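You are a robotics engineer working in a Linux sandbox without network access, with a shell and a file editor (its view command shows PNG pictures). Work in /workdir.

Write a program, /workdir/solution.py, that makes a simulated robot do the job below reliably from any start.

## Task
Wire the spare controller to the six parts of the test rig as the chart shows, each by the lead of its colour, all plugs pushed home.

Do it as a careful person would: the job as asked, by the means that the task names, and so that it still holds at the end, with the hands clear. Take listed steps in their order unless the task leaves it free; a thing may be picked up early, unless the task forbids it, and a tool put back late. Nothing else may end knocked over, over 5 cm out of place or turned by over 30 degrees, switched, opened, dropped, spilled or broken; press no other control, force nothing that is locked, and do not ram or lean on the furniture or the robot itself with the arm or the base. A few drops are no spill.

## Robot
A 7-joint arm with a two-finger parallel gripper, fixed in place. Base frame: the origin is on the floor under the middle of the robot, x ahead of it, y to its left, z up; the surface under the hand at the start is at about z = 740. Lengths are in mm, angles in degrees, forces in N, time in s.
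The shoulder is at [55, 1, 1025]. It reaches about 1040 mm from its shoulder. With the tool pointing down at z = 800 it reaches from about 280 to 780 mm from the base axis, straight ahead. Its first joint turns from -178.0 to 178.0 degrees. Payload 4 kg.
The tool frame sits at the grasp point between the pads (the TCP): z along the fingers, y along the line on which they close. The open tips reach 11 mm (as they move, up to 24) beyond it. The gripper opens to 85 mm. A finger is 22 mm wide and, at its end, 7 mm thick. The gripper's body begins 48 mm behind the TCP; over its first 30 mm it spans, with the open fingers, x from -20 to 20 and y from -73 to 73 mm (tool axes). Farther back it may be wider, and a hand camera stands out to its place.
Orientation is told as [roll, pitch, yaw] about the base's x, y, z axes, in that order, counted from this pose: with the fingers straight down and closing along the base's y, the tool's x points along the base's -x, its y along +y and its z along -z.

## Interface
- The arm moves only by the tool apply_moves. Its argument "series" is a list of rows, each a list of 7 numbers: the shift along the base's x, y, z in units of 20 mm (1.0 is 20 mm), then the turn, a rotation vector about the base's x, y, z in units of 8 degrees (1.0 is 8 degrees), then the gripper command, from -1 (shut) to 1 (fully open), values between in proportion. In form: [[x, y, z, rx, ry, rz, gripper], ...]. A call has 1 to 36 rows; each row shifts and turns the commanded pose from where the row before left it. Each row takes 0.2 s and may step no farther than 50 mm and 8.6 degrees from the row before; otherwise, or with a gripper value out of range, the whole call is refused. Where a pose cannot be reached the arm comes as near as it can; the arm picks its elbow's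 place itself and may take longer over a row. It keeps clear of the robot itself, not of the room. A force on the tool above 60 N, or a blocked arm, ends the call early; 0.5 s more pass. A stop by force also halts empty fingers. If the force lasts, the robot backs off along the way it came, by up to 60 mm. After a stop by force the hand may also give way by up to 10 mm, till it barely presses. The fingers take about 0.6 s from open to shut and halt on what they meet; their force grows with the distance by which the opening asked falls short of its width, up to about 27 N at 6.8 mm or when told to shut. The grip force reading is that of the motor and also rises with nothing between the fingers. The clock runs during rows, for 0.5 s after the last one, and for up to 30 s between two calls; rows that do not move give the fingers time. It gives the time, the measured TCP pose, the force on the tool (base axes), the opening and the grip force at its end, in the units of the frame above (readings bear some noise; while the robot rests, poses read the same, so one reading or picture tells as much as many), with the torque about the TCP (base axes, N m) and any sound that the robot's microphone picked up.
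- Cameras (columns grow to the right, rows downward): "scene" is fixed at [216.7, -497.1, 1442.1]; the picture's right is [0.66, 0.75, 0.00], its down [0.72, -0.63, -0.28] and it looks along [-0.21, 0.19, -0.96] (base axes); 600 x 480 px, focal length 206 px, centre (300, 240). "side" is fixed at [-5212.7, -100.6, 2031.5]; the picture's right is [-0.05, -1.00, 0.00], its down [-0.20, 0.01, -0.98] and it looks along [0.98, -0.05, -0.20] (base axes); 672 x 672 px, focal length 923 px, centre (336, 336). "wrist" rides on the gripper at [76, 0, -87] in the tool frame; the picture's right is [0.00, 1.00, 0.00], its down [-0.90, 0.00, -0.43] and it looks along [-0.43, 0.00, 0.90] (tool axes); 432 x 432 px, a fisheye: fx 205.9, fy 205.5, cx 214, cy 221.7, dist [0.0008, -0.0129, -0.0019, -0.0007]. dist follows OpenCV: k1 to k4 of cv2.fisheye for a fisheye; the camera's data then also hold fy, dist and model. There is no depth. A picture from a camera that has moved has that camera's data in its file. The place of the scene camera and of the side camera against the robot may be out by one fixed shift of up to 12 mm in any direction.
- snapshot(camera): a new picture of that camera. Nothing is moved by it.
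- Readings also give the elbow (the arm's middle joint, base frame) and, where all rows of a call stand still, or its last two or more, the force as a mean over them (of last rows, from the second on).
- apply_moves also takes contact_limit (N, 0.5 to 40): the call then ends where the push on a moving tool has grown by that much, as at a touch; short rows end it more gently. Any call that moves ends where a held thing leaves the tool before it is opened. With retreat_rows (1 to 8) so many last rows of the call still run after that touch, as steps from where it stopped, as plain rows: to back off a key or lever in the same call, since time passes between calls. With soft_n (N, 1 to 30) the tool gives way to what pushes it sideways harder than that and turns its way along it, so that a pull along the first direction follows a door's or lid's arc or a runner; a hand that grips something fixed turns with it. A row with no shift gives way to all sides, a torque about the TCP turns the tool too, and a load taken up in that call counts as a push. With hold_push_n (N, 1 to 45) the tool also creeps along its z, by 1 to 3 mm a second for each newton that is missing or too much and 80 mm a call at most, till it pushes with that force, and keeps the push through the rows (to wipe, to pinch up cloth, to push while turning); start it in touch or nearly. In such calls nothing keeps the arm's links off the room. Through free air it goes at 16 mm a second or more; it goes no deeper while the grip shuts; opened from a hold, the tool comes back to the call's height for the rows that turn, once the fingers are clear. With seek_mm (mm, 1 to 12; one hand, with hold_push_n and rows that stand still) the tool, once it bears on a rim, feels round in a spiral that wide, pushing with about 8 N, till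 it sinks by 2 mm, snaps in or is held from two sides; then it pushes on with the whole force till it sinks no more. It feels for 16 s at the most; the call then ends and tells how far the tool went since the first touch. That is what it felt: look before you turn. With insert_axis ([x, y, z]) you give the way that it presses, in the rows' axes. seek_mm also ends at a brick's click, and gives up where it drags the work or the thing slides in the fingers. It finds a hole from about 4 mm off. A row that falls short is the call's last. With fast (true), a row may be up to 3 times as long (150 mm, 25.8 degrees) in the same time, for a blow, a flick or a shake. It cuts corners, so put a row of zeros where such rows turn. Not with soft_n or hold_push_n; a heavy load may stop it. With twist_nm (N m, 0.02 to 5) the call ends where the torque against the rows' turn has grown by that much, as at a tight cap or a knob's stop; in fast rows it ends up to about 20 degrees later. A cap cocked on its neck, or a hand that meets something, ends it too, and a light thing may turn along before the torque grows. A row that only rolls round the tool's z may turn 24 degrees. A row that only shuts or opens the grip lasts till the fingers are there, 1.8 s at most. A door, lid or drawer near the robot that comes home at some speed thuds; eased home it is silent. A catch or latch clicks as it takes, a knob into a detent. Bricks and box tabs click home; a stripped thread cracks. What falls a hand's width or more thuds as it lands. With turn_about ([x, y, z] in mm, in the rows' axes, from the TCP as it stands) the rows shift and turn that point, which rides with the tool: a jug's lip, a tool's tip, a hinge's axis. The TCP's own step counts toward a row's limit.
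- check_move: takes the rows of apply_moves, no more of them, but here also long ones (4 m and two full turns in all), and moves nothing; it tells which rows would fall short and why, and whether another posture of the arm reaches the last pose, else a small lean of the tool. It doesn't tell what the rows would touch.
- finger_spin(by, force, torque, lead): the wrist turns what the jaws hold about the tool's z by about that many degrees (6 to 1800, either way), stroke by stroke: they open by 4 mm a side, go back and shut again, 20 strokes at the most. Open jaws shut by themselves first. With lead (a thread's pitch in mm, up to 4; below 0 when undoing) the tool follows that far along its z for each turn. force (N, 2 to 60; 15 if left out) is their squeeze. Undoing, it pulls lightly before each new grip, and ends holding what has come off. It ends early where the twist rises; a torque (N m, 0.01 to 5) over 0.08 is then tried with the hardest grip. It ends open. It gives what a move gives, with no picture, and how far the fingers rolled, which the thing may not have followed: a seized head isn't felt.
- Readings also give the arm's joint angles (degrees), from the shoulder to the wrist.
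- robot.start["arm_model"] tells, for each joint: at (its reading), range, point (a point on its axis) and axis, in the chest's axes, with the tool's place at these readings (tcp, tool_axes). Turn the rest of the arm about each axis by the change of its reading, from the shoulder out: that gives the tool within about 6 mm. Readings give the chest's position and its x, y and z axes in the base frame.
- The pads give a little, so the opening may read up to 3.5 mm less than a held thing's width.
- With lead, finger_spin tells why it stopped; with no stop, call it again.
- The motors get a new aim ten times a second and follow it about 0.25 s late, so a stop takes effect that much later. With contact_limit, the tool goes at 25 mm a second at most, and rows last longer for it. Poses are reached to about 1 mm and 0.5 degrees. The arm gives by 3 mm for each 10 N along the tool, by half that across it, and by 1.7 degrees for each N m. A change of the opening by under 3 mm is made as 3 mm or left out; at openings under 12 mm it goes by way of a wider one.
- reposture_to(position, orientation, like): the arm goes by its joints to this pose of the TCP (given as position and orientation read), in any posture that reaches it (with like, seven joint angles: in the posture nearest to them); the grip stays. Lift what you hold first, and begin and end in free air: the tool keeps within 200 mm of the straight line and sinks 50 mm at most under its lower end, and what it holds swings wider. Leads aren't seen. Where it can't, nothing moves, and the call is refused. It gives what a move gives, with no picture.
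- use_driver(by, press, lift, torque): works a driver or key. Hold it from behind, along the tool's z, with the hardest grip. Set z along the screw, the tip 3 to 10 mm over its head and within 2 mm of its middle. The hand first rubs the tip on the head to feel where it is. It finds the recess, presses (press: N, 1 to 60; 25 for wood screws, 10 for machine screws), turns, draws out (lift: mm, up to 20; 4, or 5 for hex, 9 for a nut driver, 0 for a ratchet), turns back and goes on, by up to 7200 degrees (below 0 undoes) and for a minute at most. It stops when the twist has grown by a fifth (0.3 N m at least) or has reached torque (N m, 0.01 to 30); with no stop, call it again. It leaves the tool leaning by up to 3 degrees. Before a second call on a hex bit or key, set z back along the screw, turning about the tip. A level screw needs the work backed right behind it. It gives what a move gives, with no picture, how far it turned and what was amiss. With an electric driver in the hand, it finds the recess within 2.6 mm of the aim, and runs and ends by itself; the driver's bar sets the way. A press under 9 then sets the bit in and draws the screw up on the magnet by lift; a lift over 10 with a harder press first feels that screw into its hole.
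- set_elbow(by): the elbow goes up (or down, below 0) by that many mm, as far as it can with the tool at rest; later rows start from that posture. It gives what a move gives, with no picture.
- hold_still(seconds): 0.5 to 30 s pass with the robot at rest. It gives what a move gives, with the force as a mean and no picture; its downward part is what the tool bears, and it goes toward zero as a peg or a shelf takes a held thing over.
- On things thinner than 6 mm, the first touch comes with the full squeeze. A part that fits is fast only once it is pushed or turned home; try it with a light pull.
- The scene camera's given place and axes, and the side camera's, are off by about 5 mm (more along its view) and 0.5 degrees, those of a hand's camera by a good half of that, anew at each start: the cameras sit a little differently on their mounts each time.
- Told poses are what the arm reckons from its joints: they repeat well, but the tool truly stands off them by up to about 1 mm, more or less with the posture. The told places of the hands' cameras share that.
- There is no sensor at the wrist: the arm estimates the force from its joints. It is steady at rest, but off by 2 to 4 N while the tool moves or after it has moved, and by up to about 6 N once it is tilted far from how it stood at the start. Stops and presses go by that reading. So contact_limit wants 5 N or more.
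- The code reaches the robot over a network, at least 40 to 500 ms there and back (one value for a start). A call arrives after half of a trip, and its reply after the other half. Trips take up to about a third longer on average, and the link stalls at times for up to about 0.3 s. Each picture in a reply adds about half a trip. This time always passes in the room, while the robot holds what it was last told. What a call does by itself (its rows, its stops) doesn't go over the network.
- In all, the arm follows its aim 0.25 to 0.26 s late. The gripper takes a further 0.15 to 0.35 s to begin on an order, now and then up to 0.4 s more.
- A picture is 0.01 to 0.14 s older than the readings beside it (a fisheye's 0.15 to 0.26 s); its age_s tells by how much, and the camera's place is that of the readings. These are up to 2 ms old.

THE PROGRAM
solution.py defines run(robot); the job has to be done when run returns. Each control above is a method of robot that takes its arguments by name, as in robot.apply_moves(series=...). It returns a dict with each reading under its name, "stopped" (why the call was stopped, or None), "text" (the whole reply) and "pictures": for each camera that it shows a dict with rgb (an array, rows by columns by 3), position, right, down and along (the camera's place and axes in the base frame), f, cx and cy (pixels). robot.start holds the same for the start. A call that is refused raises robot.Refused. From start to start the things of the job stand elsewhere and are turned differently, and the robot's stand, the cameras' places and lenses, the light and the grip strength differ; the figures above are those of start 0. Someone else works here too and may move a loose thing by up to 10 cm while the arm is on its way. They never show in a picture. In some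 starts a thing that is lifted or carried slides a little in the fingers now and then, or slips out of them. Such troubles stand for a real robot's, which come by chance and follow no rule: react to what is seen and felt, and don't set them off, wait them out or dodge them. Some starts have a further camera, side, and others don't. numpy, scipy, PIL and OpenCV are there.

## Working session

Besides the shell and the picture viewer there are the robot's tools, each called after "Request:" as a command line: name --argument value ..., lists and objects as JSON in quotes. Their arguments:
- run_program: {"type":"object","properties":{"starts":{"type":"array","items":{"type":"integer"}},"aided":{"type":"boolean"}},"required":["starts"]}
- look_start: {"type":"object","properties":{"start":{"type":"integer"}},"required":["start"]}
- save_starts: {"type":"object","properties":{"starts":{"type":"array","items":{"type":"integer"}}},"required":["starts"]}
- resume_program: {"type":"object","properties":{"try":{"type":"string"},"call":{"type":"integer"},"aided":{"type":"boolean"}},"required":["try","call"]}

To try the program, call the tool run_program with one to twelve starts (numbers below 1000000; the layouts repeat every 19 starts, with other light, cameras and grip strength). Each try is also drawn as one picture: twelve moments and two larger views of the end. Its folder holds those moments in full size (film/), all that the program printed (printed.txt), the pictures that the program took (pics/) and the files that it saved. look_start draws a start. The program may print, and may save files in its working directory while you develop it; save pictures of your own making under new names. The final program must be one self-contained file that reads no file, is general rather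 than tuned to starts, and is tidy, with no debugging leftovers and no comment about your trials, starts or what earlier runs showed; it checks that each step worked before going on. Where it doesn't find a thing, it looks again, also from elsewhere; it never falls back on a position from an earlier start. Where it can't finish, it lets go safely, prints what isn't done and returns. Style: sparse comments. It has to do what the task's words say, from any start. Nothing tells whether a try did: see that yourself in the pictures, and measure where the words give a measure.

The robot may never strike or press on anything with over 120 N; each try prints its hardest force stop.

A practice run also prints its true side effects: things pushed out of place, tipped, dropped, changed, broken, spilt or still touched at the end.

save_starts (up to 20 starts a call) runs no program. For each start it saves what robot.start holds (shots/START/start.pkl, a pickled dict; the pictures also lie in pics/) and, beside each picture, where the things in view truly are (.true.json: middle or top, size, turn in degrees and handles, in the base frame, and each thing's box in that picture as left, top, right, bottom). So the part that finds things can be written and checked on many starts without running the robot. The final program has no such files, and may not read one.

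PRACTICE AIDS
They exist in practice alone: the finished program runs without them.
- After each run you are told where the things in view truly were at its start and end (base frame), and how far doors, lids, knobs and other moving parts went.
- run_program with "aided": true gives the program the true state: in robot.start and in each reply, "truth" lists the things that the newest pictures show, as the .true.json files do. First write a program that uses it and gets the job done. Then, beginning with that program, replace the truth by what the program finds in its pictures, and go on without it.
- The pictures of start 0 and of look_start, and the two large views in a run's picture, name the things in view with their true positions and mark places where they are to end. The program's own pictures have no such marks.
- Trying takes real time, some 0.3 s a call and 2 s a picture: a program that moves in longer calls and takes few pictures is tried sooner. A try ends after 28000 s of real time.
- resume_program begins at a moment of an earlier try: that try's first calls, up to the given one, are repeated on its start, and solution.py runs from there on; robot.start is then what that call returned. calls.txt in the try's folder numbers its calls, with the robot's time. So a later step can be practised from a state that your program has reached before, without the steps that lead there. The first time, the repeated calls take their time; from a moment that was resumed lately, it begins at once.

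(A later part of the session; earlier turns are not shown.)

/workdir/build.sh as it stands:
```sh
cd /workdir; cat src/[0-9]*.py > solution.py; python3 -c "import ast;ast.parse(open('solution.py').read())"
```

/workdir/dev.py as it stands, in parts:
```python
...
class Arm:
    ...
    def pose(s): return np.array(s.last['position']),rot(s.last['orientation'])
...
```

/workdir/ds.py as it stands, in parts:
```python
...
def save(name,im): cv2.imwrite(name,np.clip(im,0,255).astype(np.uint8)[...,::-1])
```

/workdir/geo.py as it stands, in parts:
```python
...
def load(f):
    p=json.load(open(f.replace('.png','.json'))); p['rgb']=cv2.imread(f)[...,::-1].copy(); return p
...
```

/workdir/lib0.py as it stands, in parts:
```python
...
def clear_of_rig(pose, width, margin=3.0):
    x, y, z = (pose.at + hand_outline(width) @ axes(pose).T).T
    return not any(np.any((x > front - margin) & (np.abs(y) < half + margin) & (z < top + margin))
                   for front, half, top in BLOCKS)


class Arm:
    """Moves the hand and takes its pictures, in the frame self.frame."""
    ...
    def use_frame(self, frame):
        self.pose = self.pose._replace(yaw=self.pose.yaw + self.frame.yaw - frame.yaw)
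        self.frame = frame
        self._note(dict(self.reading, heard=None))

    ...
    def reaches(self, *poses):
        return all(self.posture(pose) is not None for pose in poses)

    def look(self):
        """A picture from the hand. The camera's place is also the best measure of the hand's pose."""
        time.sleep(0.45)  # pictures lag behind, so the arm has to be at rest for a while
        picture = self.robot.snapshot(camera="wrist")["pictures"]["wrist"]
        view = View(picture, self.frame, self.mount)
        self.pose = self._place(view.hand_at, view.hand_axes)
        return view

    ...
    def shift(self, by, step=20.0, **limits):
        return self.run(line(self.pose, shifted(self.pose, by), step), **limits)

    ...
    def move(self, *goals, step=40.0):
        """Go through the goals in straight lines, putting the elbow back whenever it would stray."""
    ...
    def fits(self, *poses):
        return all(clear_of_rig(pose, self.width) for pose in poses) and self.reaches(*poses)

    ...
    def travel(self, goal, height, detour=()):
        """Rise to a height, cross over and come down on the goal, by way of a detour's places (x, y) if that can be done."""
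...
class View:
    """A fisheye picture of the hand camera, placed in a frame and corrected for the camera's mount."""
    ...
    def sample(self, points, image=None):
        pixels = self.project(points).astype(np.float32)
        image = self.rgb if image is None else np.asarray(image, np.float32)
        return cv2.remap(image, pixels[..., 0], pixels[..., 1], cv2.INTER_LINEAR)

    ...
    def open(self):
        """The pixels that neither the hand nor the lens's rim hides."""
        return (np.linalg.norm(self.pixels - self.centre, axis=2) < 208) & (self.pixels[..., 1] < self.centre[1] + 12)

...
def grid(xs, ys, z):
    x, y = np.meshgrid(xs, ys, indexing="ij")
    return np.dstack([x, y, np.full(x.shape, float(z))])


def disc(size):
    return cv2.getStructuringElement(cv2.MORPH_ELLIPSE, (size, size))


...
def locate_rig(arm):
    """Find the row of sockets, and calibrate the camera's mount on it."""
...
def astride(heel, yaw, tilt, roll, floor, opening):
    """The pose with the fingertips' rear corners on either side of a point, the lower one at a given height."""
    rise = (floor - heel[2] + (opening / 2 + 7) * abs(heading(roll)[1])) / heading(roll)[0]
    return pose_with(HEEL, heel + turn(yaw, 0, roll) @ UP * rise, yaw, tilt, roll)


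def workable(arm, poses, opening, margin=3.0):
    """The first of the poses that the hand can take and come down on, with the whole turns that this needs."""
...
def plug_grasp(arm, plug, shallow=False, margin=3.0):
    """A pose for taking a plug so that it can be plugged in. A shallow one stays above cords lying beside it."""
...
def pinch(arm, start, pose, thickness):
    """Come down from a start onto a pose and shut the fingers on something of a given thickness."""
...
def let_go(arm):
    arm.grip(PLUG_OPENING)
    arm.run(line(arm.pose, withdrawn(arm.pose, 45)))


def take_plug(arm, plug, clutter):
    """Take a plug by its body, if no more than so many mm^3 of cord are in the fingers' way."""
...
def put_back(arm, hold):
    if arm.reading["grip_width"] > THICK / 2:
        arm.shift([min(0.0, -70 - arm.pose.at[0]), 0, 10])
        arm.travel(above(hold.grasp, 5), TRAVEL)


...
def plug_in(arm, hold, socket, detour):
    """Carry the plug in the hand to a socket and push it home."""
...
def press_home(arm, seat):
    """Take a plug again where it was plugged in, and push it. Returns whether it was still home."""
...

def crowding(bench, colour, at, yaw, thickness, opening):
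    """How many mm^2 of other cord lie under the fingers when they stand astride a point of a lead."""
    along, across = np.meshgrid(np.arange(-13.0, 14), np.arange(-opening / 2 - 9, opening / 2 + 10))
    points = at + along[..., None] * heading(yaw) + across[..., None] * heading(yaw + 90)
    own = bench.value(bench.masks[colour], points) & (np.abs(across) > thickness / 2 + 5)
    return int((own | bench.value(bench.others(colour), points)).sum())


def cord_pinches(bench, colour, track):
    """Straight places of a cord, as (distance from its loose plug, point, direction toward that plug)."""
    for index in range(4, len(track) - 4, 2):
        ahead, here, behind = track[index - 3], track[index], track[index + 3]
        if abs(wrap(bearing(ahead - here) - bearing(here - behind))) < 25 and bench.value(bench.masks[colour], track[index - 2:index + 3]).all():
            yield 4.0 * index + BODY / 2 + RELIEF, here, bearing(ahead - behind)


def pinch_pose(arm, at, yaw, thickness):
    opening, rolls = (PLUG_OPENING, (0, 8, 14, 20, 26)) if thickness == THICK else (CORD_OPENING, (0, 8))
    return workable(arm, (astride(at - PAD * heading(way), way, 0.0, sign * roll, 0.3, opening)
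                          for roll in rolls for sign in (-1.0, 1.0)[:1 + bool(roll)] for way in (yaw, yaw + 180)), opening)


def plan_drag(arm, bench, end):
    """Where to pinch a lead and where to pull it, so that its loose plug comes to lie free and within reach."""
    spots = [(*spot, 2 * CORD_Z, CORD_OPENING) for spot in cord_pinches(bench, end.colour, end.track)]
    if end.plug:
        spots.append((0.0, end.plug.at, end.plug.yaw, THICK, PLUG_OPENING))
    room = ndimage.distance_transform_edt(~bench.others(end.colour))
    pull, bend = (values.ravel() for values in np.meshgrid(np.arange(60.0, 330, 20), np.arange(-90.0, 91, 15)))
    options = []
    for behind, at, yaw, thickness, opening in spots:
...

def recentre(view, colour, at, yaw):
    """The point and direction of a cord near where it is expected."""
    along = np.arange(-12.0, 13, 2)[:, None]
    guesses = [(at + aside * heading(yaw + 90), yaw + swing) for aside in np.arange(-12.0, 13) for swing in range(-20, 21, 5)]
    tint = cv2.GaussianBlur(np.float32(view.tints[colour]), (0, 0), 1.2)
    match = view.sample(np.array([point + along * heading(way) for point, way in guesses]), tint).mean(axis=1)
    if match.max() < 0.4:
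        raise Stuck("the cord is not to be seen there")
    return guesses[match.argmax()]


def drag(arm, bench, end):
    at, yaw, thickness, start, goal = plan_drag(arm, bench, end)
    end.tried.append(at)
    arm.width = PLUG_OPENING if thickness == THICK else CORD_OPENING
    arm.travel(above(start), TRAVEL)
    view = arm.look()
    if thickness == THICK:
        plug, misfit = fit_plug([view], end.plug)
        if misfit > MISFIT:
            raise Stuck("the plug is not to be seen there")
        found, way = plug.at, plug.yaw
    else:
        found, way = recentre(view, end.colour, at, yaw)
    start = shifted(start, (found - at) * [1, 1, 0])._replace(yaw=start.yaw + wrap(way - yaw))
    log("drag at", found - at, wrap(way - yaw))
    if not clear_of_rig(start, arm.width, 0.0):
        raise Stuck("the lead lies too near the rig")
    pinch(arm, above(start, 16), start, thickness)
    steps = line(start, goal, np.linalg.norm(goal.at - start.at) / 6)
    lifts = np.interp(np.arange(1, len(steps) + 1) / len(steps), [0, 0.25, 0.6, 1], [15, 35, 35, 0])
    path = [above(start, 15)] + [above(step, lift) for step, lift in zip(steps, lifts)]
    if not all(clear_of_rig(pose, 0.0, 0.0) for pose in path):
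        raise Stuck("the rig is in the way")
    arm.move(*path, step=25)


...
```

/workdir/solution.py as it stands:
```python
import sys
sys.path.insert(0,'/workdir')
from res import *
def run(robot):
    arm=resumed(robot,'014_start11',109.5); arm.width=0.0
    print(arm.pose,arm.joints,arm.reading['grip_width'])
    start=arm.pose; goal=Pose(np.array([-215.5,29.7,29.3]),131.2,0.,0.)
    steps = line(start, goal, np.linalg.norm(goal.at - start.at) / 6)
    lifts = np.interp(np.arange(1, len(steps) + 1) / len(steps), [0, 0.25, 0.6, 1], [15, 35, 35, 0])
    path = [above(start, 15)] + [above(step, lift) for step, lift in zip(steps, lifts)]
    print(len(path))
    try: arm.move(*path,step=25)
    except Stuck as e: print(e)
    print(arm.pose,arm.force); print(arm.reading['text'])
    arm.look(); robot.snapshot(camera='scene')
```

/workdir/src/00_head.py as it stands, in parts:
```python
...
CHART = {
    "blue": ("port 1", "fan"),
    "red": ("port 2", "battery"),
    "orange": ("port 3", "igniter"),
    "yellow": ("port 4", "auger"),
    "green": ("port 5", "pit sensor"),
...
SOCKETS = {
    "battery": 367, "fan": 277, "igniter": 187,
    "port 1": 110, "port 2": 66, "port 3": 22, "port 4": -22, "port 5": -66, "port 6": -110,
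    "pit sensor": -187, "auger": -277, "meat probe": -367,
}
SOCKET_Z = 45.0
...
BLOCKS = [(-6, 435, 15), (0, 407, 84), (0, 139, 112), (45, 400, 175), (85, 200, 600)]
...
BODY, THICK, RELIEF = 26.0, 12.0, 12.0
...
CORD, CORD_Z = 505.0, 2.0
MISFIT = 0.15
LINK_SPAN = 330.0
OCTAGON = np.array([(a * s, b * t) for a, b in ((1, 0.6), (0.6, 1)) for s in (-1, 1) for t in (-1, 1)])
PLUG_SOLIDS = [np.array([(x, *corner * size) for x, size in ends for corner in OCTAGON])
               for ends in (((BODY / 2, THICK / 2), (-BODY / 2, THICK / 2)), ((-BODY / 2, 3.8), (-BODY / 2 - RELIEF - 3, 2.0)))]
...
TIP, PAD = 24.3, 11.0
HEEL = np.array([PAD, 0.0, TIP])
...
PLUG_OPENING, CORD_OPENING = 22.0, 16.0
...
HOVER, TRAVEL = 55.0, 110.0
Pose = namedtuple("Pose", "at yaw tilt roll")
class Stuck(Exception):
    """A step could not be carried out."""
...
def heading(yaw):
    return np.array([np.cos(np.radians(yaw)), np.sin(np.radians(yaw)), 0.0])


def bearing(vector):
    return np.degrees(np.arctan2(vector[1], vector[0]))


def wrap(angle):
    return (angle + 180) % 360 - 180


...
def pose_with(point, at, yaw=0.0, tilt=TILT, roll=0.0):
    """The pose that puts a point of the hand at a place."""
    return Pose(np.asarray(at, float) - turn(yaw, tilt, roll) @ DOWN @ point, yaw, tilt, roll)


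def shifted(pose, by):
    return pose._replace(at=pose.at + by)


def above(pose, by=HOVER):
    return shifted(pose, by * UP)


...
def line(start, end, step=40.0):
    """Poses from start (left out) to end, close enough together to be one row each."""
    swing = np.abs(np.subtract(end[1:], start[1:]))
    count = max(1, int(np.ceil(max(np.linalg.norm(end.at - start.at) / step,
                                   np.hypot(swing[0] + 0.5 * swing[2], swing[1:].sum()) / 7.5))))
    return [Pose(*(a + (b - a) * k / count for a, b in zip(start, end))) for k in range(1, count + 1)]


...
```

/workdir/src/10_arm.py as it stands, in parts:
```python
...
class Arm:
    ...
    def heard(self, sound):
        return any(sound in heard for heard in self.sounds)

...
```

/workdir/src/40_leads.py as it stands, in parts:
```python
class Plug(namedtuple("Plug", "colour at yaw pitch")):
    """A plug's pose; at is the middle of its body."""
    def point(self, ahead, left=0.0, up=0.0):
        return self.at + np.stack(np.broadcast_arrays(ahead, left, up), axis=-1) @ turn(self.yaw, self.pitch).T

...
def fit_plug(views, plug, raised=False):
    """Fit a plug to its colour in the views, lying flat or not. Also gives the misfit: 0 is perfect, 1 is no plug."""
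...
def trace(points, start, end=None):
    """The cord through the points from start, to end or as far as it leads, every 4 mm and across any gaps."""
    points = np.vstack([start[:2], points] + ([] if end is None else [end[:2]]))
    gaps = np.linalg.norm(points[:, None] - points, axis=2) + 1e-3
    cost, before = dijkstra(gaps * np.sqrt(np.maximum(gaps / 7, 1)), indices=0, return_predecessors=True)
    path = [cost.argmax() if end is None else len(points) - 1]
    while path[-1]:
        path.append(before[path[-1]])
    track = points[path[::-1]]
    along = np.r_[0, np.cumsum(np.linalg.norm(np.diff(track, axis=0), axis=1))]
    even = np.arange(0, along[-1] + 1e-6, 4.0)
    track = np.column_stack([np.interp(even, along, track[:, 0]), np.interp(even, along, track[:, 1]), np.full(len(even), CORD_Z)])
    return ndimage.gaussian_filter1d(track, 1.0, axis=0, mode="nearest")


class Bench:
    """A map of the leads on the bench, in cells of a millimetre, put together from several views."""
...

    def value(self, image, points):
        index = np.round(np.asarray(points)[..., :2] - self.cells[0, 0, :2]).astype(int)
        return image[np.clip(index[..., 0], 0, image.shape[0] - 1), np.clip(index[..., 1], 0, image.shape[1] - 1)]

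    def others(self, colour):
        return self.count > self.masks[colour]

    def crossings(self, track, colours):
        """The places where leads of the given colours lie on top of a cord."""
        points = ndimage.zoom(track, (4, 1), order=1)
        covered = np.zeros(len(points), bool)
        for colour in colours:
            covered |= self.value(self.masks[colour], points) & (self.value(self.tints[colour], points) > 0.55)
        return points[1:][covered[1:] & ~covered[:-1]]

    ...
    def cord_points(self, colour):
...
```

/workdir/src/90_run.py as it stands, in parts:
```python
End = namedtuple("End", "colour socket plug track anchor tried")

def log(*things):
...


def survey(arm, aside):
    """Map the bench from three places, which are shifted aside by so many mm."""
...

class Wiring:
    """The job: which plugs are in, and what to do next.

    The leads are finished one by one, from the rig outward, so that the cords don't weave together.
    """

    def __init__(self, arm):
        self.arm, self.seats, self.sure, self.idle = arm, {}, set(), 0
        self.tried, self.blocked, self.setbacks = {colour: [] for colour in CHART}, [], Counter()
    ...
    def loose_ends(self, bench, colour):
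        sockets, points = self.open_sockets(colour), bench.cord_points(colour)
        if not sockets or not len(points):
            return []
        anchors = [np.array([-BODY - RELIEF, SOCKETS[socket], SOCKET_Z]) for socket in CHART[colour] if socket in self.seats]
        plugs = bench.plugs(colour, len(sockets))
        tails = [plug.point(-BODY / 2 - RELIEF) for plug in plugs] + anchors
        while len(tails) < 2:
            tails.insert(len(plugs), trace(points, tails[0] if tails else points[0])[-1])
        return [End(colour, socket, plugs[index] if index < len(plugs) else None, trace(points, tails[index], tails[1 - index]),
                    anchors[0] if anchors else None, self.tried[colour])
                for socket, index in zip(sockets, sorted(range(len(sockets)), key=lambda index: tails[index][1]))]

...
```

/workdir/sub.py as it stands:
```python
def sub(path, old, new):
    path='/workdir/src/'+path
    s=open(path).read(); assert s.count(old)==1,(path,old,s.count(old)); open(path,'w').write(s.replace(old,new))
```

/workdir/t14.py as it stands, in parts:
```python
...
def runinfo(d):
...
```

```bash
cd /workdir && python3 - <<'E'
from sub import sub
sub('60_drag.py','''    """Straight places of a cord, as (distance from its loose plug, point, direction toward that plug)."""''','''    """Straight places of a cord, as (index in its track, direction toward the track's start)."""''')
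sub('60_drag.py','''            yield 4.0 * index + BODY / 2 + RELIEF, here, bearing(ahead - behind)''','''            yield index, bearing(ahead - behind)''')
sub('60_drag.py','(0, 8, 14, 20, 26)','(0, 8, 14, 20)')
s=open('src/60_drag.py').read()
a=s.index('def plan_drag('); b=s.index('def recentre(')
s=s[:a]+'''def lead_pinches(bench, end):
    """Places to pinch a lead at, none of them before it has left the fenced area."""
    fenced = np.flatnonzero(bench.value(end.fence, end.track))
    first = fenced[-1] + 3 if len(fenced) else 0
    unseen = 0 if end.plug else np.clip(CORD - 4 * len(end.track), 0, 100)
    if end.plug and not first:
        yield Spot(*end.plug.at, end.plug.yaw, THICK), 0.0, end.plug.yaw
    for index, yaw in cord_pinches(bench, end.colour, end.track):
        if index >= first:
            at = end.track[index]
            yield Spot(*at, yaw, 2 * CORD_Z), 4.0 * index + BODY / 2 + RELIEF + unseen, bearing(end.track[0] - at)


def plan_drag(arm, bench, end):
    """Where to pinch a lead and where to pull it, so that its loose plug comes to lie free and within reach; or None."""
    room = ndimage.distance_transform_edt(~bench.others(end.colour))
    depth = ndimage.distance_transform_edt(cv2.dilate(end.fence, disc(41)))
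    pull, bend = (values.ravel() for values in np.meshgrid(np.arange(60.0, 330, 20), np.arange(-90.0, 91, 15)))
    options = []
    for spot, behind, yaw in lead_pinches(bench, end):
        swing = bend - 2 * np.degrees(np.arctan(np.tan(np.radians(bend / 2)) * np.exp(-pull / max(behind, 70))))
        hand = spot.at - pull[:, None] * np.array([heading(yaw + angle) for angle in bend])
        plug = hand + behind * np.array([heading(yaw + angle) for angle in swing])
        cost = 4.0 * crowding(bench, end.colour, spot) + 0.4 * behind + 0.15 * pull + 5 * np.maximum(0, 32 - bench.value(room, plug))
        cost += 2 * np.maximum(0, plug[:, 0] + 110) + 2 * np.maximum(0, -230 - plug[:, 0]) + np.maximum(0, np.abs(plug[:, 1]) - 330)
        cost += 0.12 * np.abs(plug[:, 1] - SOCKETS[end.socket]) + 30 * np.sqrt(bench.value(depth, plug))
        cost += sum(150 * np.exp(-np.linalg.norm(spot.at - place) / 30) for place in end.tried)
        allowed = (hand[:, 0] < -75) & (hand[:, 0] > -260) & (plug[:, 0] > -280) & (np.abs(hand[:, 1]) < 450)
        allowed &= bench.value(end.fence, hand) == 0
        if end.anchor is not None:
            reach = max(CORD - behind - 40, np.linalg.norm(spot.at - end.anchor) - 20)
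            allowed &= np.linalg.norm(hand - end.anchor, axis=1) < reach
        for index in [index for index in np.argsort(cost) if allowed[index]][:12]:
            left = Plug(end.colour, np.array([*plug[index, :2], THICK / 2]), yaw + swing[index], 0.0)
            options.append((cost[index], spot, hand[index], swing[index], left))
    poses = {}
    for cost, spot, hand, swing, left in sorted(options, key=lambda option: option[0]):
        if spot not in poses:
            poses[spot] = pinch_pose(arm, spot)
        if poses[spot] and plug_grasp(arm, left):
            goal = Pose(np.array([*hand[:2], TIP + 5]), poses[spot].yaw + swing, 0.0, 0.0)
            if arm.fits(goal):
                log("drag plan", round(cost), np.array(spot), poses[spot], goal, left.at)
                return spot, poses[spot], goal
    return None


'''+s[b:]
a=s.index('def drag(')
s=s[:a]+'''def drag(arm, end, spot, start, goal):
    end.tried.append(spot.at)
    arm.width = spot.opening
    arm.travel(above(start), TRAVEL)
    view = arm.look()
    if spot.thickness == THICK:
        plug, misfit = fit_plug([view], end.plug)
        if misfit > 2 * MISFIT:
            raise Stuck("the plug is not to be seen there")
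        found, way = plug.at, plug.yaw
    else:
        found, way = recentre(view, end.colour, spot.at, spot.yaw)
    start = shifted(start, (found - spot.at) * [1, 1, 0])._replace(yaw=start.yaw + wrap(way - spot.yaw))
    log("drag at", found - spot.at, wrap(way - spot.yaw))
    if not clear_of_rig(start, arm.width, 0.0):
        raise Stuck("the lead lies too near the rig")
    pinch(arm, above(start, 16), start, spot.thickness)
    steps = line(start, goal, np.linalg.norm(goal.at - start.at) / 6)
    lifts = np.interp(np.arange(1, len(steps) + 1) / len(steps), [0, 0.25, 0.6, 1], [15, 35, 35, 0])
    path = [above(start, 15)] + [above(step, lift) for step, lift in zip(steps, lifts)]
    if not all(clear_of_rig(pose, 0.0, 0.0) for pose in path):
        raise Stuck("the rig is in the way")
    arm.move(*path, step=25, contact_limit=12)


def rake(arm, bench, end):
    """Draw a cord that lies too near the rig for a pinch away from it, with the heel of the shut fingers."""
    def cost(index):
        at = end.track[index]
        lane = bench.value(bench.others(end.colour), grid(np.arange(-85, -10), at[1] + np.arange(-14, 15), 0))
        return 0.3 * lane.sum() + 2 * abs(index - 10) + sum(150 * np.exp(-np.linalg.norm(at - place) / 30) for place in end.tried)

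    arm.width = 0.0
    for index in sorted((index for index in np.flatnonzero(end.track[:, 0] > NEAR_RIG) if index > 4), key=cost):
        x, y, _ = end.track[index]
        for tilt in (40.0, 30.0, 20.0):
            start = pose_with(HEEL, [min(x + 9, BLOCKS[0][0] - 1.5 - 2 * PAD * heading(tilt)[0]), y, -1.0], 0.0, tilt)
            if arm.reaches(above(start), start, shifted(start, [-60, 0, 0])):
                log("rake", end.track[index], start)
                end.tried.append(end.track[index])
                arm.travel(above(start), TRAVEL)
                arm.look()
                arm.move(above(start, 16))
                arm.run(line(arm.pose, start, 3), contact_limit=7)
                log("down", arm.pose.at - start.at, arm.force)
                arm.shift([-60, 0, 0], step=10, contact_limit=16)
                log("raked", arm.pose.at - start.at, arm.force)
                return arm.shift([0, 0, 20])
    raise Stuck("the lead can't be pinched anywhere")
'''
a=s.index('def crowding('); b=s.index('def cord_pinches(')
s='''class Spot(namedtuple("Spot", "x y z yaw thickness")):
    """A place on a lead at which it can be pinched."""

    @property
    def at(self):
        return np.array(self[:3])

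    @property
    def opening(self):
        return PLUG_OPENING if self.thickness == THICK else CORD_OPENING


def crowding(bench, colour, spot):
    """How many mm^2 of other cord lie under the fingers when they stand astride a spot."""
    along, across = np.meshgrid(np.arange(-13.0, 14), np.arange(-spot.opening / 2 - 9, spot.opening / 2 + 10))
    points = spot.at + along[..., None] * heading(spot.yaw) + across[..., None] * heading(spot.yaw + 90)
    own = bench.value(bench.masks[colour], points) & (np.abs(across) > spot.thickness / 2 + 5)
    return int((own | bench.value(bench.others(colour), points)).sum())


'''+s[b:]
a=s.index('def pinch_pose('); b=s.index('def lead_pinches(')
s=s[:a]+'''def pinch_pose(arm, spot):
    rolls = (0.0, -8.0, 8.0, -14.0, 14.0, -20.0, 20.0)[:7 if spot.thickness == THICK else 3]
    return workable(arm, (astride(spot.at - PAD * heading(way), way, 0.0, roll, 0.3, spot.opening)
                          for roll in rolls for way in (spot.yaw, spot.yaw + 180)), spot.opening)


'''+s[b:]
open('src/60_drag.py','w').write(s)
sub('00_head.py','LINK_SPAN = 330.0\n','LINK_SPAN = 330.0\nNEAR_RIG = -62.0\n')

s=open('src/90_run.py').read()
s=s.replace('End = namedtuple("End", "colour socket plug track anchor tried")','End = namedtuple("End", "colour socket plug track anchor fence tried")')
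a=s.index('class Wiring')
s=s[:a]+'''def cord_exit(socket):
    return np.array([-BODY - RELIEF, SOCKETS[socket], SOCKET_Z])


def middle(colour):
    return np.mean([SOCKETS[socket] for socket in CHART[colour]])


class Wiring:
    """The job: which plugs are in, and what to do next.

    The leads are finished one by one, from the rig outward, so that the cords don't weave together.
    """

    def __init__(self, arm):
        self.arm, self.filled, self.checked, self.idle = arm, set(), set(), 0
        self.tried, self.blocked, self.setbacks = {colour: [] for colour in CHART}, [], Counter()

    def open_sockets(self, colour):
        return sorted(set(CHART[colour]) - self.filled, key=SOCKETS.get)

    def fence(self, bench, colour):
        """The area in and behind finished loops at the far end of the rig.

        A plug lifted there would hook its cord round such a loop, and the two cords are too short for that.
        """
        fence = np.zeros(bench.count.shape, np.uint8)
        for other in CHART:
            if not self.open_sockets(other) and abs(middle(other) - middle(colour)) > LINK_SPAN and self.setbacks[colour] < 8:
                loop, side = np.zeros_like(fence), int(np.sign(middle(other)))
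                exits = [cord_exit(socket) for socket in CHART[other]]
                bench.mark(loop, np.vstack([exits[0] * [0, 1, 1], trace(bench.cord_points(other), *exits)]))
                loop[side * (bench.cells[..., 1] - middle(other)) > 0] = 1
                fence |= np.maximum.accumulate(loop[:, ::side], axis=1)[:, ::side]
        return cv2.dilate(fence, disc(21))

    def loose_ends(self, bench, colour):
        sockets, points = self.open_sockets(colour), bench.cord_points(colour)
        if not sockets or not len(points):
            return []
        anchors = [cord_exit(socket) for socket in CHART[colour] if socket in self.filled]
        plugs, fence = bench.plugs(colour, len(sockets)), self.fence(bench, colour)
        tails = [plug.point(-BODY / 2 - RELIEF) for plug in plugs] + anchors
        while len(tails) < 2:
            tails.insert(len(plugs), trace(points, tails[0] if tails else points[0])[-1])
        ends = []
        for socket, index in zip(sockets, sorted(range(len(sockets)), key=lambda index: tails[index][1])):
            plug = plugs[index] if index < len(plugs) else None
            ends.append(End(colour, socket, plug, trace(points, tails[index], tails[1 - index]), anchors[0] if anchors else None,
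                            fence * bench.value(fence, plug.at if plug else tails[index]), self.tried[colour]))
        return ends

    def takeable(self, end):
        return bool(end.plug and not end.fence.any() and plug_grasp(self.arm, end.plug)
                    and not any(colour == end.colour and np.linalg.norm(at - end.plug.at) < 12 for colour, at in self.blocked))

    def rank(self, bench, end):
        """A lead that is begun comes first, then those near the rig and on top. The end for the controller goes first."""
        loose = [colour for colour in CHART if colour != end.colour and self.open_sockets(colour)]
        cost = -end.track[:, 0].mean() + 30 * min(bench.crossings(end.track, loose), 2)
        cost += 40 * max(0, self.setbacks[end.colour] - 4) - 250 * (end.anchor is not None)
        return cost + 4 * (not self.takeable(end)) + 2 * (not end.socket.startswith("port"))

    def connect(self, end):
        try:
            hold = take_plug(self.arm, end.plug, 60 * max(1, self.setbacks[end.colour] - 2))
        except Blocked:
            self.blocked.append((end.colour, end.plug.at))
            raise
        try:
            plug_in(self.arm, hold, end.socket)
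        except Stuck as trouble:
            log("carry failed", trouble, self.arm.reading["stopped"], self.arm.reading["grip_width"], self.arm.pose)
            put_back(self.arm, hold)
            raise
        self.filled.add(end.socket)
        self.checked.add(end.socket)
        self.setbacks[end.colour] = self.idle = 0
        self.tried[end.colour].clear()

    def uncover(self, bench, end):
        self.blocked = [(colour, at) for colour, at in self.blocked if colour != end.colour]
        plan = plan_drag(self.arm, bench, end)
        if plan and not (end.track[:25, 0].min() > NEAR_RIG and self.setbacks[end.colour] % 3 == 0):
            drag(self.arm, end, *plan)
        else:
            rake(self.arm, bench, end)

    def wire(self):
        bench = survey(self.arm, (0, 50, -50)[self.idle % 3])
        self.idle += 1
        ends = [end for colour in CHART for end in self.loose_ends(bench, colour)]
        if not ends:
            raise Stuck("no loose lead is in sight")
        end = min(ends, key=lambda end: self.rank(bench, end))
        log("\\nT", self.arm.reading["time_s"], end.colour, end.socket, end.plug, self.takeable(end), "fenced" * bool(end.fence.any()), "hidden", [e.colour for e in ends if not e.plug])
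        self.setbacks[end.colour] += 1
        self.checked.clear()
        if self.takeable(end):
            self.connect(end)
        else:
            self.uncover(bench, end)

    def check(self):
        """Make sure of a plug that another cord may have pulled at since it was pushed home."""
        socket = min(self.filled - self.checked, key=lambda socket: abs(SOCKETS[socket] - self.arm.pose.at[1]))
        log("\\nT", self.arm.reading["time_s"], "check", socket)
        self.checked.add(socket)
        try:
            if press_home(self.arm, socket) or self.arm.heard("pop"):
                self.checked = {socket}
        except Blocked:
            if self.arm.reading["grip_width"] < THICK / 2:
                self.filled.remove(socket)
                self.checked.clear()
            raise

    def carry_out(self):
        for _ in range(90):
            if len(self.checked) == len(SOCKETS) or self.arm.reading["time_s"] > 1800:
                break
            try:
                if len(self.filled) < len(SOCKETS):
                    self.wire()
                else:
                    self.check()
            except (Stuck, self.arm.robot.Refused) as trouble:
                log("TROUBLE", trouble, self.arm.reading["stopped"], self.arm.sounds)
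            let_go(self.arm)


def run(robot):
    arm = Arm(robot)
    locate_rig(arm)
    job = Wiring(arm)
    job.carry_out()
    survey(arm, 0)
    print("not done:", sorted(set(SOCKETS) - job.checked))
'''
open('src/90_run.py','w').write(s)
sub('40_leads.py','''    def value(self, image, points):
        index = np.round(np.asarray(points)[..., :2] - self.cells[0, 0, :2]).astype(int)
        return image[np.clip(index[..., 0], 0, image.shape[0] - 1), np.clip(index[..., 1], 0, image.shape[1] - 1)]
''','''    def _index(self, points):
        index = np.round(np.asarray(points)[..., :2] - self.cells[0, 0, :2]).astype(np.int32)
        return np.clip(index, 0, np.array(self.count.shape, np.int32) - 1)

    def value(self, image, points):
        index = self._index(points)
        return image[index[..., 0], index[..., 1]]

    def mark(self, image, track):
        cv2.polylines(image, [self._index(track)[:, ::-1].copy()], False, 1)
''')
sub('40_leads.py','"""The places where leads of the given colours lie on top of a cord."""','"""How often leads of the given colours lie on top of a cord."""')
sub('40_leads.py','return points[1:][covered[1:] & ~covered[:-1]]','return int((covered[1:] & ~covered[:-1]).sum())')
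E
sh build.sh; cp solution.py lib0.py
cat > t20.py <<'E'
"""offline: fence + plan on survey k of a run, with the filled sockets read from the log"""
import sys,lib0,time
from t14 import *
lib0.log=lambda *a:print('   ',*a)
class R:
    def __init__(s,n): s.start=pickle.load(open(f'shots/{n}/start.pkl','rb'))
def state(d,k):
    f,mount,files=runinfo(d)
    S=[p for p in files[5:] if abs(json.load(open(p))['position'][2]-1020)<6]
    import os; t=open(d+('/log.txt' if os.path.exists(d+'/log.txt') else '/printed.txt')).read()
    steps=[s for s in re.split(r'\nT ',t)[1:] if ' check ' not in s.split('\n')[0]]
    arm=Arm(R(int(d.split('start')[1])%19)); arm.use_frame(f); arm.mount=mount; arm.width=22
    job=Wiring(arm)
    for s in steps[:k]:
        if 'hole' in s and 'TROUBLE' not in s: job.filled.add(re.search(r'hole (.*?) \d+\.',s)[1])
    return arm,job,Bench([View(pic(p[:-5]+'.png'),f,mount) for p in S[3*k:3*k+3]])
def draw(b,ends,plan=None):
    im=np.choose(b.source[...,None],[v.sample(b.cells) for v in b.views])*1.2
    im=np.ascontiguousarray(im,np.float32); P=lambda p:tuple(int(x) for x in b._index(p)[::-1])
    for e in ends:
        im[e.fence>0]*=[1,0.6,0.6]
        for p in e.track[::2]: cv2.circle(im,P(p),1,(0,255,255),-1)
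        if e.plug: cv2.circle(im,P(e.plug.at),14,(0,255,255),1)
    if plan: cv2.arrowedLine(im,P(plan[0].at),P(plan[2].at),(255,0,255),2,tipLength=0.1)
    return im[::-1,::-1]
if __name__=='__main__':
    np.set_printoptions(precision=0,suppress=True,linewidth=200)
    ims=[]
    for a in sys.argv[1:]:
        d,k=a.split(':'); arm,job,b=state('runs/'+d,int(k)); t=time.time()
        ends=[e for c in CHART for e in job.loose_ends(b,c)]
        e=min(ends,key=lambda e:job.rank(b,e)); print(a,e.colour,e.socket,job.takeable(e),e.fence.any())
        plan=None if job.takeable(e) else plan_drag(arm,b,e)
        print(round(time.time()-t,1)); ims.append(draw(b,[e],plan))
    save('v/a.png',np.vstack(ims))
E
for s in 19 21 22 23 25 26; do python3 sm.py runs/015_start$s | grep detour | cut -c1-90 | sed "s/^/$s /"; done
```

```text
19 #5 223.3 blue port 1 [blue [ -56.4 -162.1 6 ] -70.9 0.0] True | close [ -55.4 -162.3 6.3] 
19 #9 353.3 orange port 3 [orange [-104.6 -240.6 6 ] -88.5 0.0] True | close [-103.8 -240.5 7
19 #13 527.8 white port 6 [white [-189.6 161.4 6 ] 83.5 0.0] True | close [-189.6 161.7 6.1] 
21 #3 178.2 orange port 3 [orange [ -78.1 -261.3 6 ] -94.2 0.0] True | close [ -77.2 -261 7.3
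21 #9 383.3 blue port 1 [blue [-113 -138.6 6 ] -86.2 0.0] True | close [-111.8 -139.3 7.1] -8
21 #11 477.5 green port 5 [green [-179.5 128.8 6 ] 93.9 0.0] True | close [-178.3 128.7 7.1] 
21 #14 618.9 red battery [red [-114.1 365.3 6 ] 84.0 0.0] True | close [-114.3 364.6 7.4] 84.
23 #8 448.5 blue port 1 [blue [-115.6 -117.9 6 ] -83.1 0.0] True | close [-115.4 -118.2 5.8] 
25 #4 207.0 white port 6 [white [-80.5 156.9 6 ] 93.6 0.0] True | close [-80.1 158 4.6] 94.4 
25 #14 542.7 green port 5 [green [-196.3 97.5 6 ] 128.6 0.0] True | close [-196.7 95.6 6.9] 1
25 #18 709.6 red battery [red [-190.6 364.2 6 ] 76.8 0.0] True | close [-191.5 362.4 7 ] 76.4
26 #4 231.0 green port 5 [green [-86 273.6 6 ] 96.0 0.0] True | close [-86.2 273.8 6.6] 96.5 
26 #11 517.5 blue port 1 [blue [-150.3 -134.8 6 ] -84.4 0.0] True | close [-150.5 -134.4 6.4]
26 #12 568.1 white port 6 [white [-217.8 191.6 6 ] 97.1 0.0] True | close [-218 191.7 6.6] 96
```

```bash
cd /workdir && python3 t20.py 015_start19:13 015_start21:3 015_start21:9 015_start26:12 015_start25:14
```

```text
015_start19:13 white meat probe True False
0.4
015_start21:3 orange port 3 False True
    drag plan 108 [ -69. -110.    2.  -90.    4.] Pose(at=array([ -69., -110.,   25.]), yaw=np.float64(-89.61092996652981), tilt=0.0, roll=0.0) Pose(at=array([-243.,   84.,   29.]), yaw=np.float64(-53.2712158940429), tilt=0.0, roll=0.0) [-159.  -44.    6.]
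1.1
015_start21:9 green port 5 True False
0.8
015_start26:12 white meat probe True False
0.6
015_start25:14 green port 5 True False
0.7
```

View /workdir/v/a.png

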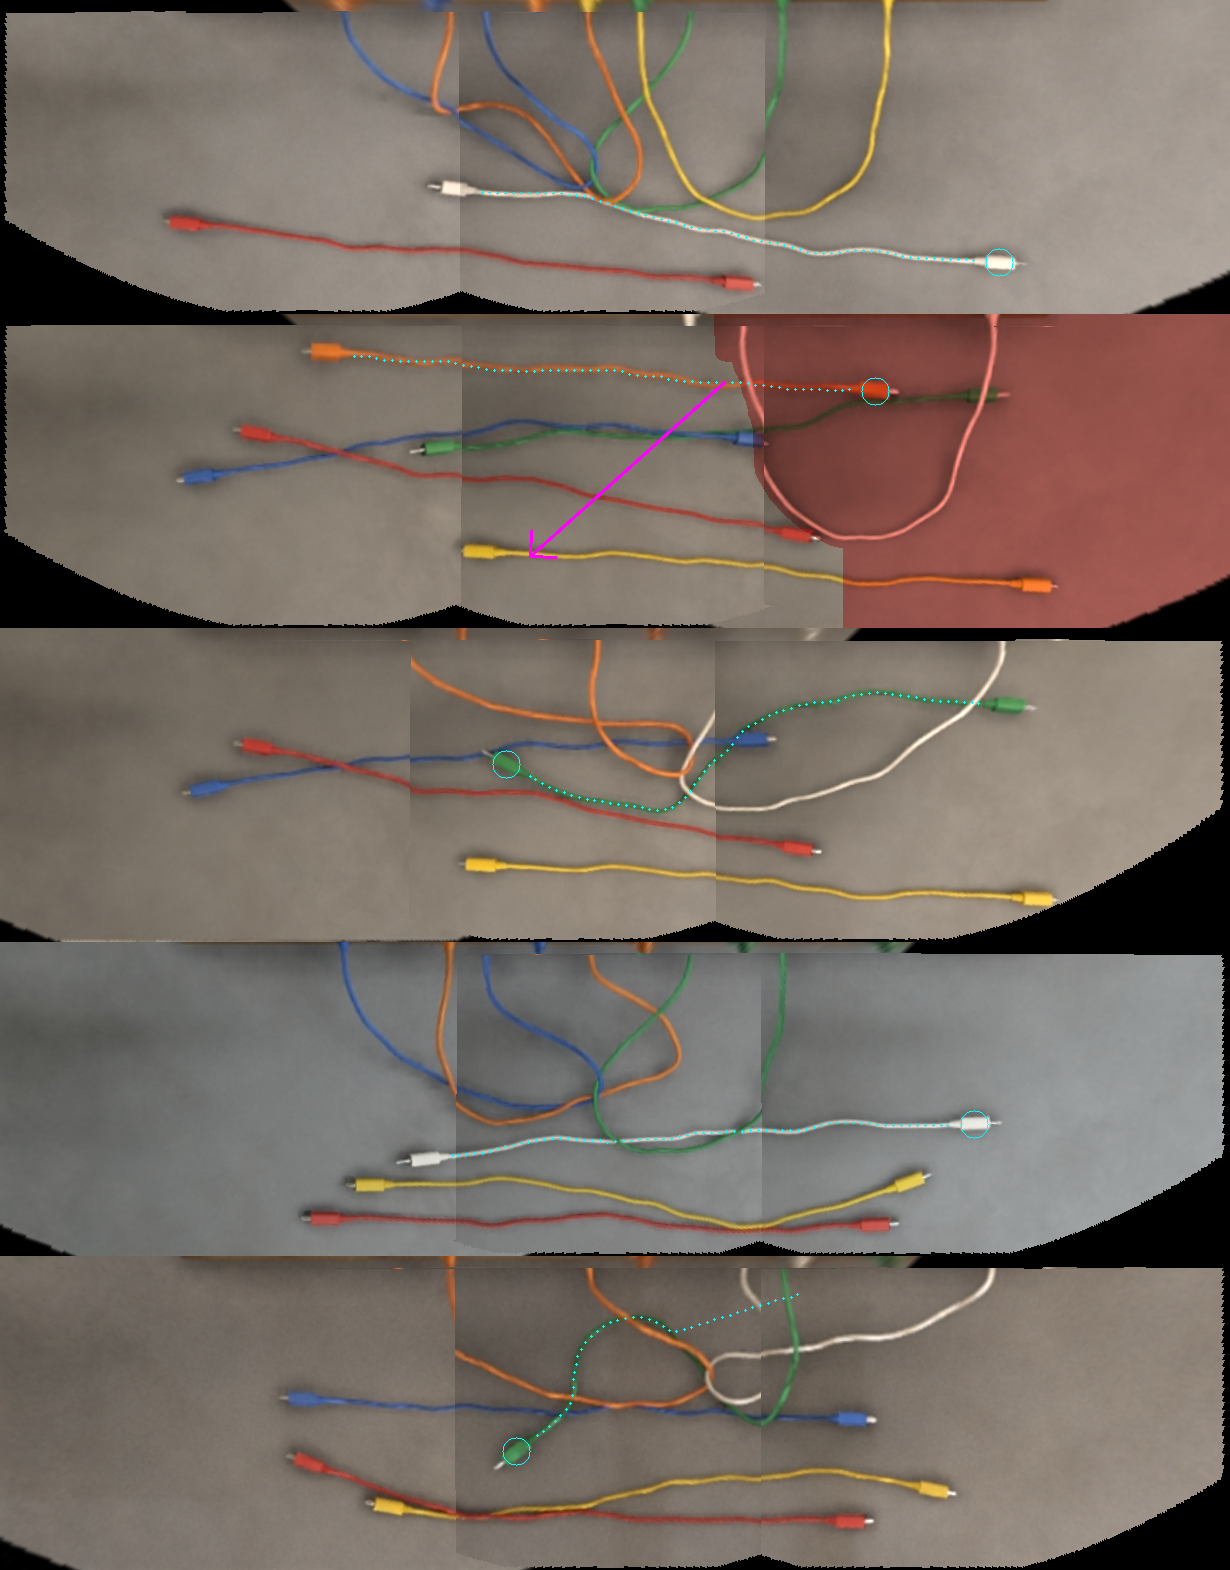

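```bash
cd /workdir && python3 - <<'E'
from sub import sub
s=open('src/90_run.py').read()
a=s.index('    def fence(self'); b=s.index('    def takeable(')
s=s[:a]+'''    def fence(self, bench, colour, track):
        """The area in and behind those finished loops at the far end of the rig from under which a plug has to be drawn.

        Lifted there, it would hook its cord round such a loop, and the two cords are too short for that.
        """
        fence = np.zeros(bench.count.shape, np.uint8)
        for other in CHART:
            if not self.open_sockets(other) and abs(middle(other) - middle(colour)) > LINK_SPAN and self.setbacks[colour] < 8:
                exits, side = [cord_exit(socket) for socket in CHART[other]], int(np.sign(middle(other)))
                loop = bench.area([exits[0] * [0, 1, 1], *trace(bench.cord_points(other), *exits), exits[1] * [0, 1, 1]])
                behind = np.maximum.accumulate(loop[:, ::side], axis=1)[:, ::side] | (side * (bench.cells[..., 1] - middle(other)) > 0)
                behind = cv2.dilate(behind, disc(21))
                if bench.value(behind, track[0]) and bench.value(cv2.erode(loop, disc(7)), track).any():
                    fence |= behind
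        return fence

    def loose_ends(self, bench, colour):
        sockets, points = self.open_sockets(colour), bench.cord_points(colour)
        if not sockets or not len(points):
            return []
        anchors = [cord_exit(socket) for socket in CHART[colour] if socket in self.filled]
        plugs = bench.plugs(colour, len(sockets))
        tails = [plug.point(-BODY / 2 - RELIEF) for plug in plugs] + anchors
        while len(tails) < 2:
            tails.insert(len(plugs), trace(points, tails[0] if tails else points[0])[-1])
        ends = []
        for socket, index in zip(sockets, sorted(range(len(sockets)), key=lambda index: tails[index][1])):
            plug, track = plugs[index] if index < len(plugs) else None, trace(points, tails[index], tails[1 - index])
            fence = self.fence(bench, colour, np.vstack([plug.at, track]) if plug else track)
            ends.append(End(colour, socket, plug, track, anchors[0] if anchors else None, fence, self.tried[colour]))
        return ends

'''+s[b:]
open('src/90_run.py','w').write(s)
sub('40_leads.py','''    def mark(self, image, track):
        cv2.polylines(image, [self._index(track)[:, ::-1].copy()], False, 1)
''','''    def area(self, outline):
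        return cv2.fillPoly(np.zeros_like(self.count), [self._index(outline)[:, ::-1].copy()], 1)
''')
sub('00_head.py','LINK_SPAN = 330.0','LINK_SPAN = 300.0')
E
sh build.sh; cp solution.py lib0.py; python3 t20.py 015_start19:5 015_start21:11 015_start23:8 015_start26:4 015_start24:0
```

```text
015_start19:5 blue port 1 True False
1.0
015_start21:11 green pit sensor True False
0.6
015_start23:8 blue port 1 True False
0.8
015_start26:4 green port 5 True False
0.9
015_start24:0 green port 5 False False
1.5
```

View /workdir/v/a.png

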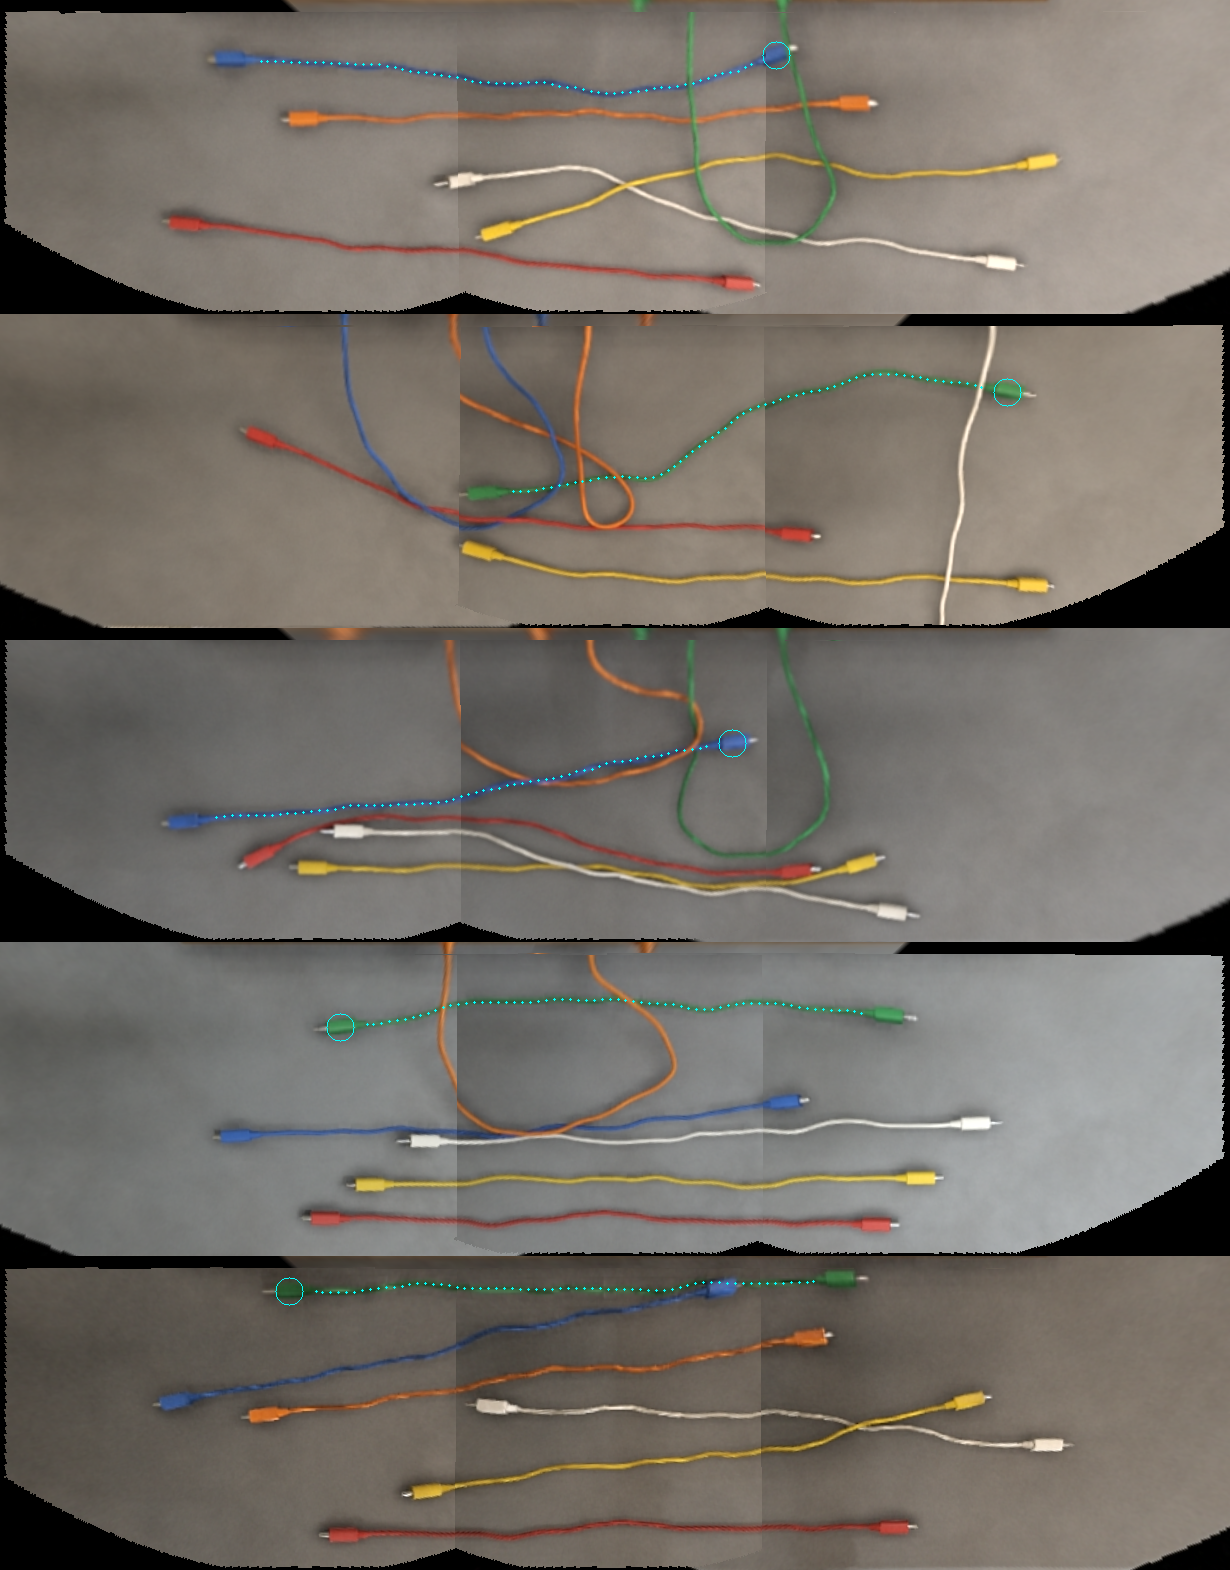

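```bash
cd /workdir && python3 - <<'E'
from sub import sub
sub('90_run.py','''                exits, side = [cord_exit(socket) for socket in CHART[other]], int(np.sign(middle(other)))
                loop = bench.area([exits[0] * [0, 1, 1], *trace(bench.cord_points(other), *exits), exits[1] * [0, 1, 1]])
''','''                side = int(np.sign(middle(other)))
                loop = bench.hull([*bench.cord_points(other), *((0, SOCKETS[socket]) for socket in CHART[other])])
''')
sub('40_leads.py','''    def area(self, outline):
        return cv2.fillPoly(np.zeros_like(self.count), [self._index(outline)[:, ::-1].copy()], 1)
''','''    def hull(self, points):
        return cv2.fillConvexPoly(np.zeros_like(self.count), cv2.convexHull(self._index(points)[:, ::-1].copy()), 1)
''')
sub('40_leads.py','gaps * np.sqrt(np.maximum(gaps / 7, 1))','gaps * np.maximum(gaps / 7, 1) ** 0.75')
sub('90_run.py','''def cord_exit(socket):
    return np.array([-BODY - RELIEF, SOCKETS[socket], SOCKET_Z])


''','')
sub('90_run.py','anchors = [cord_exit(socket) for','anchors = [np.array([-BODY - RELIEF, SOCKETS[socket], SOCKET_Z]) for')
E
sh build.sh; cp solution.py lib0.py; python3 t20.py 015_start19:5 015_start23:8 015_start25:14 015_start25:4 015_start21:9
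```

```text
015_start19:5 blue fan True False
0.8
015_start23:8 blue fan True False
0.7
015_start25:14 green port 5 True False
0.6
015_start25:4 white meat probe True False
0.9
015_start21:9 green port 5 True False
0.7
```

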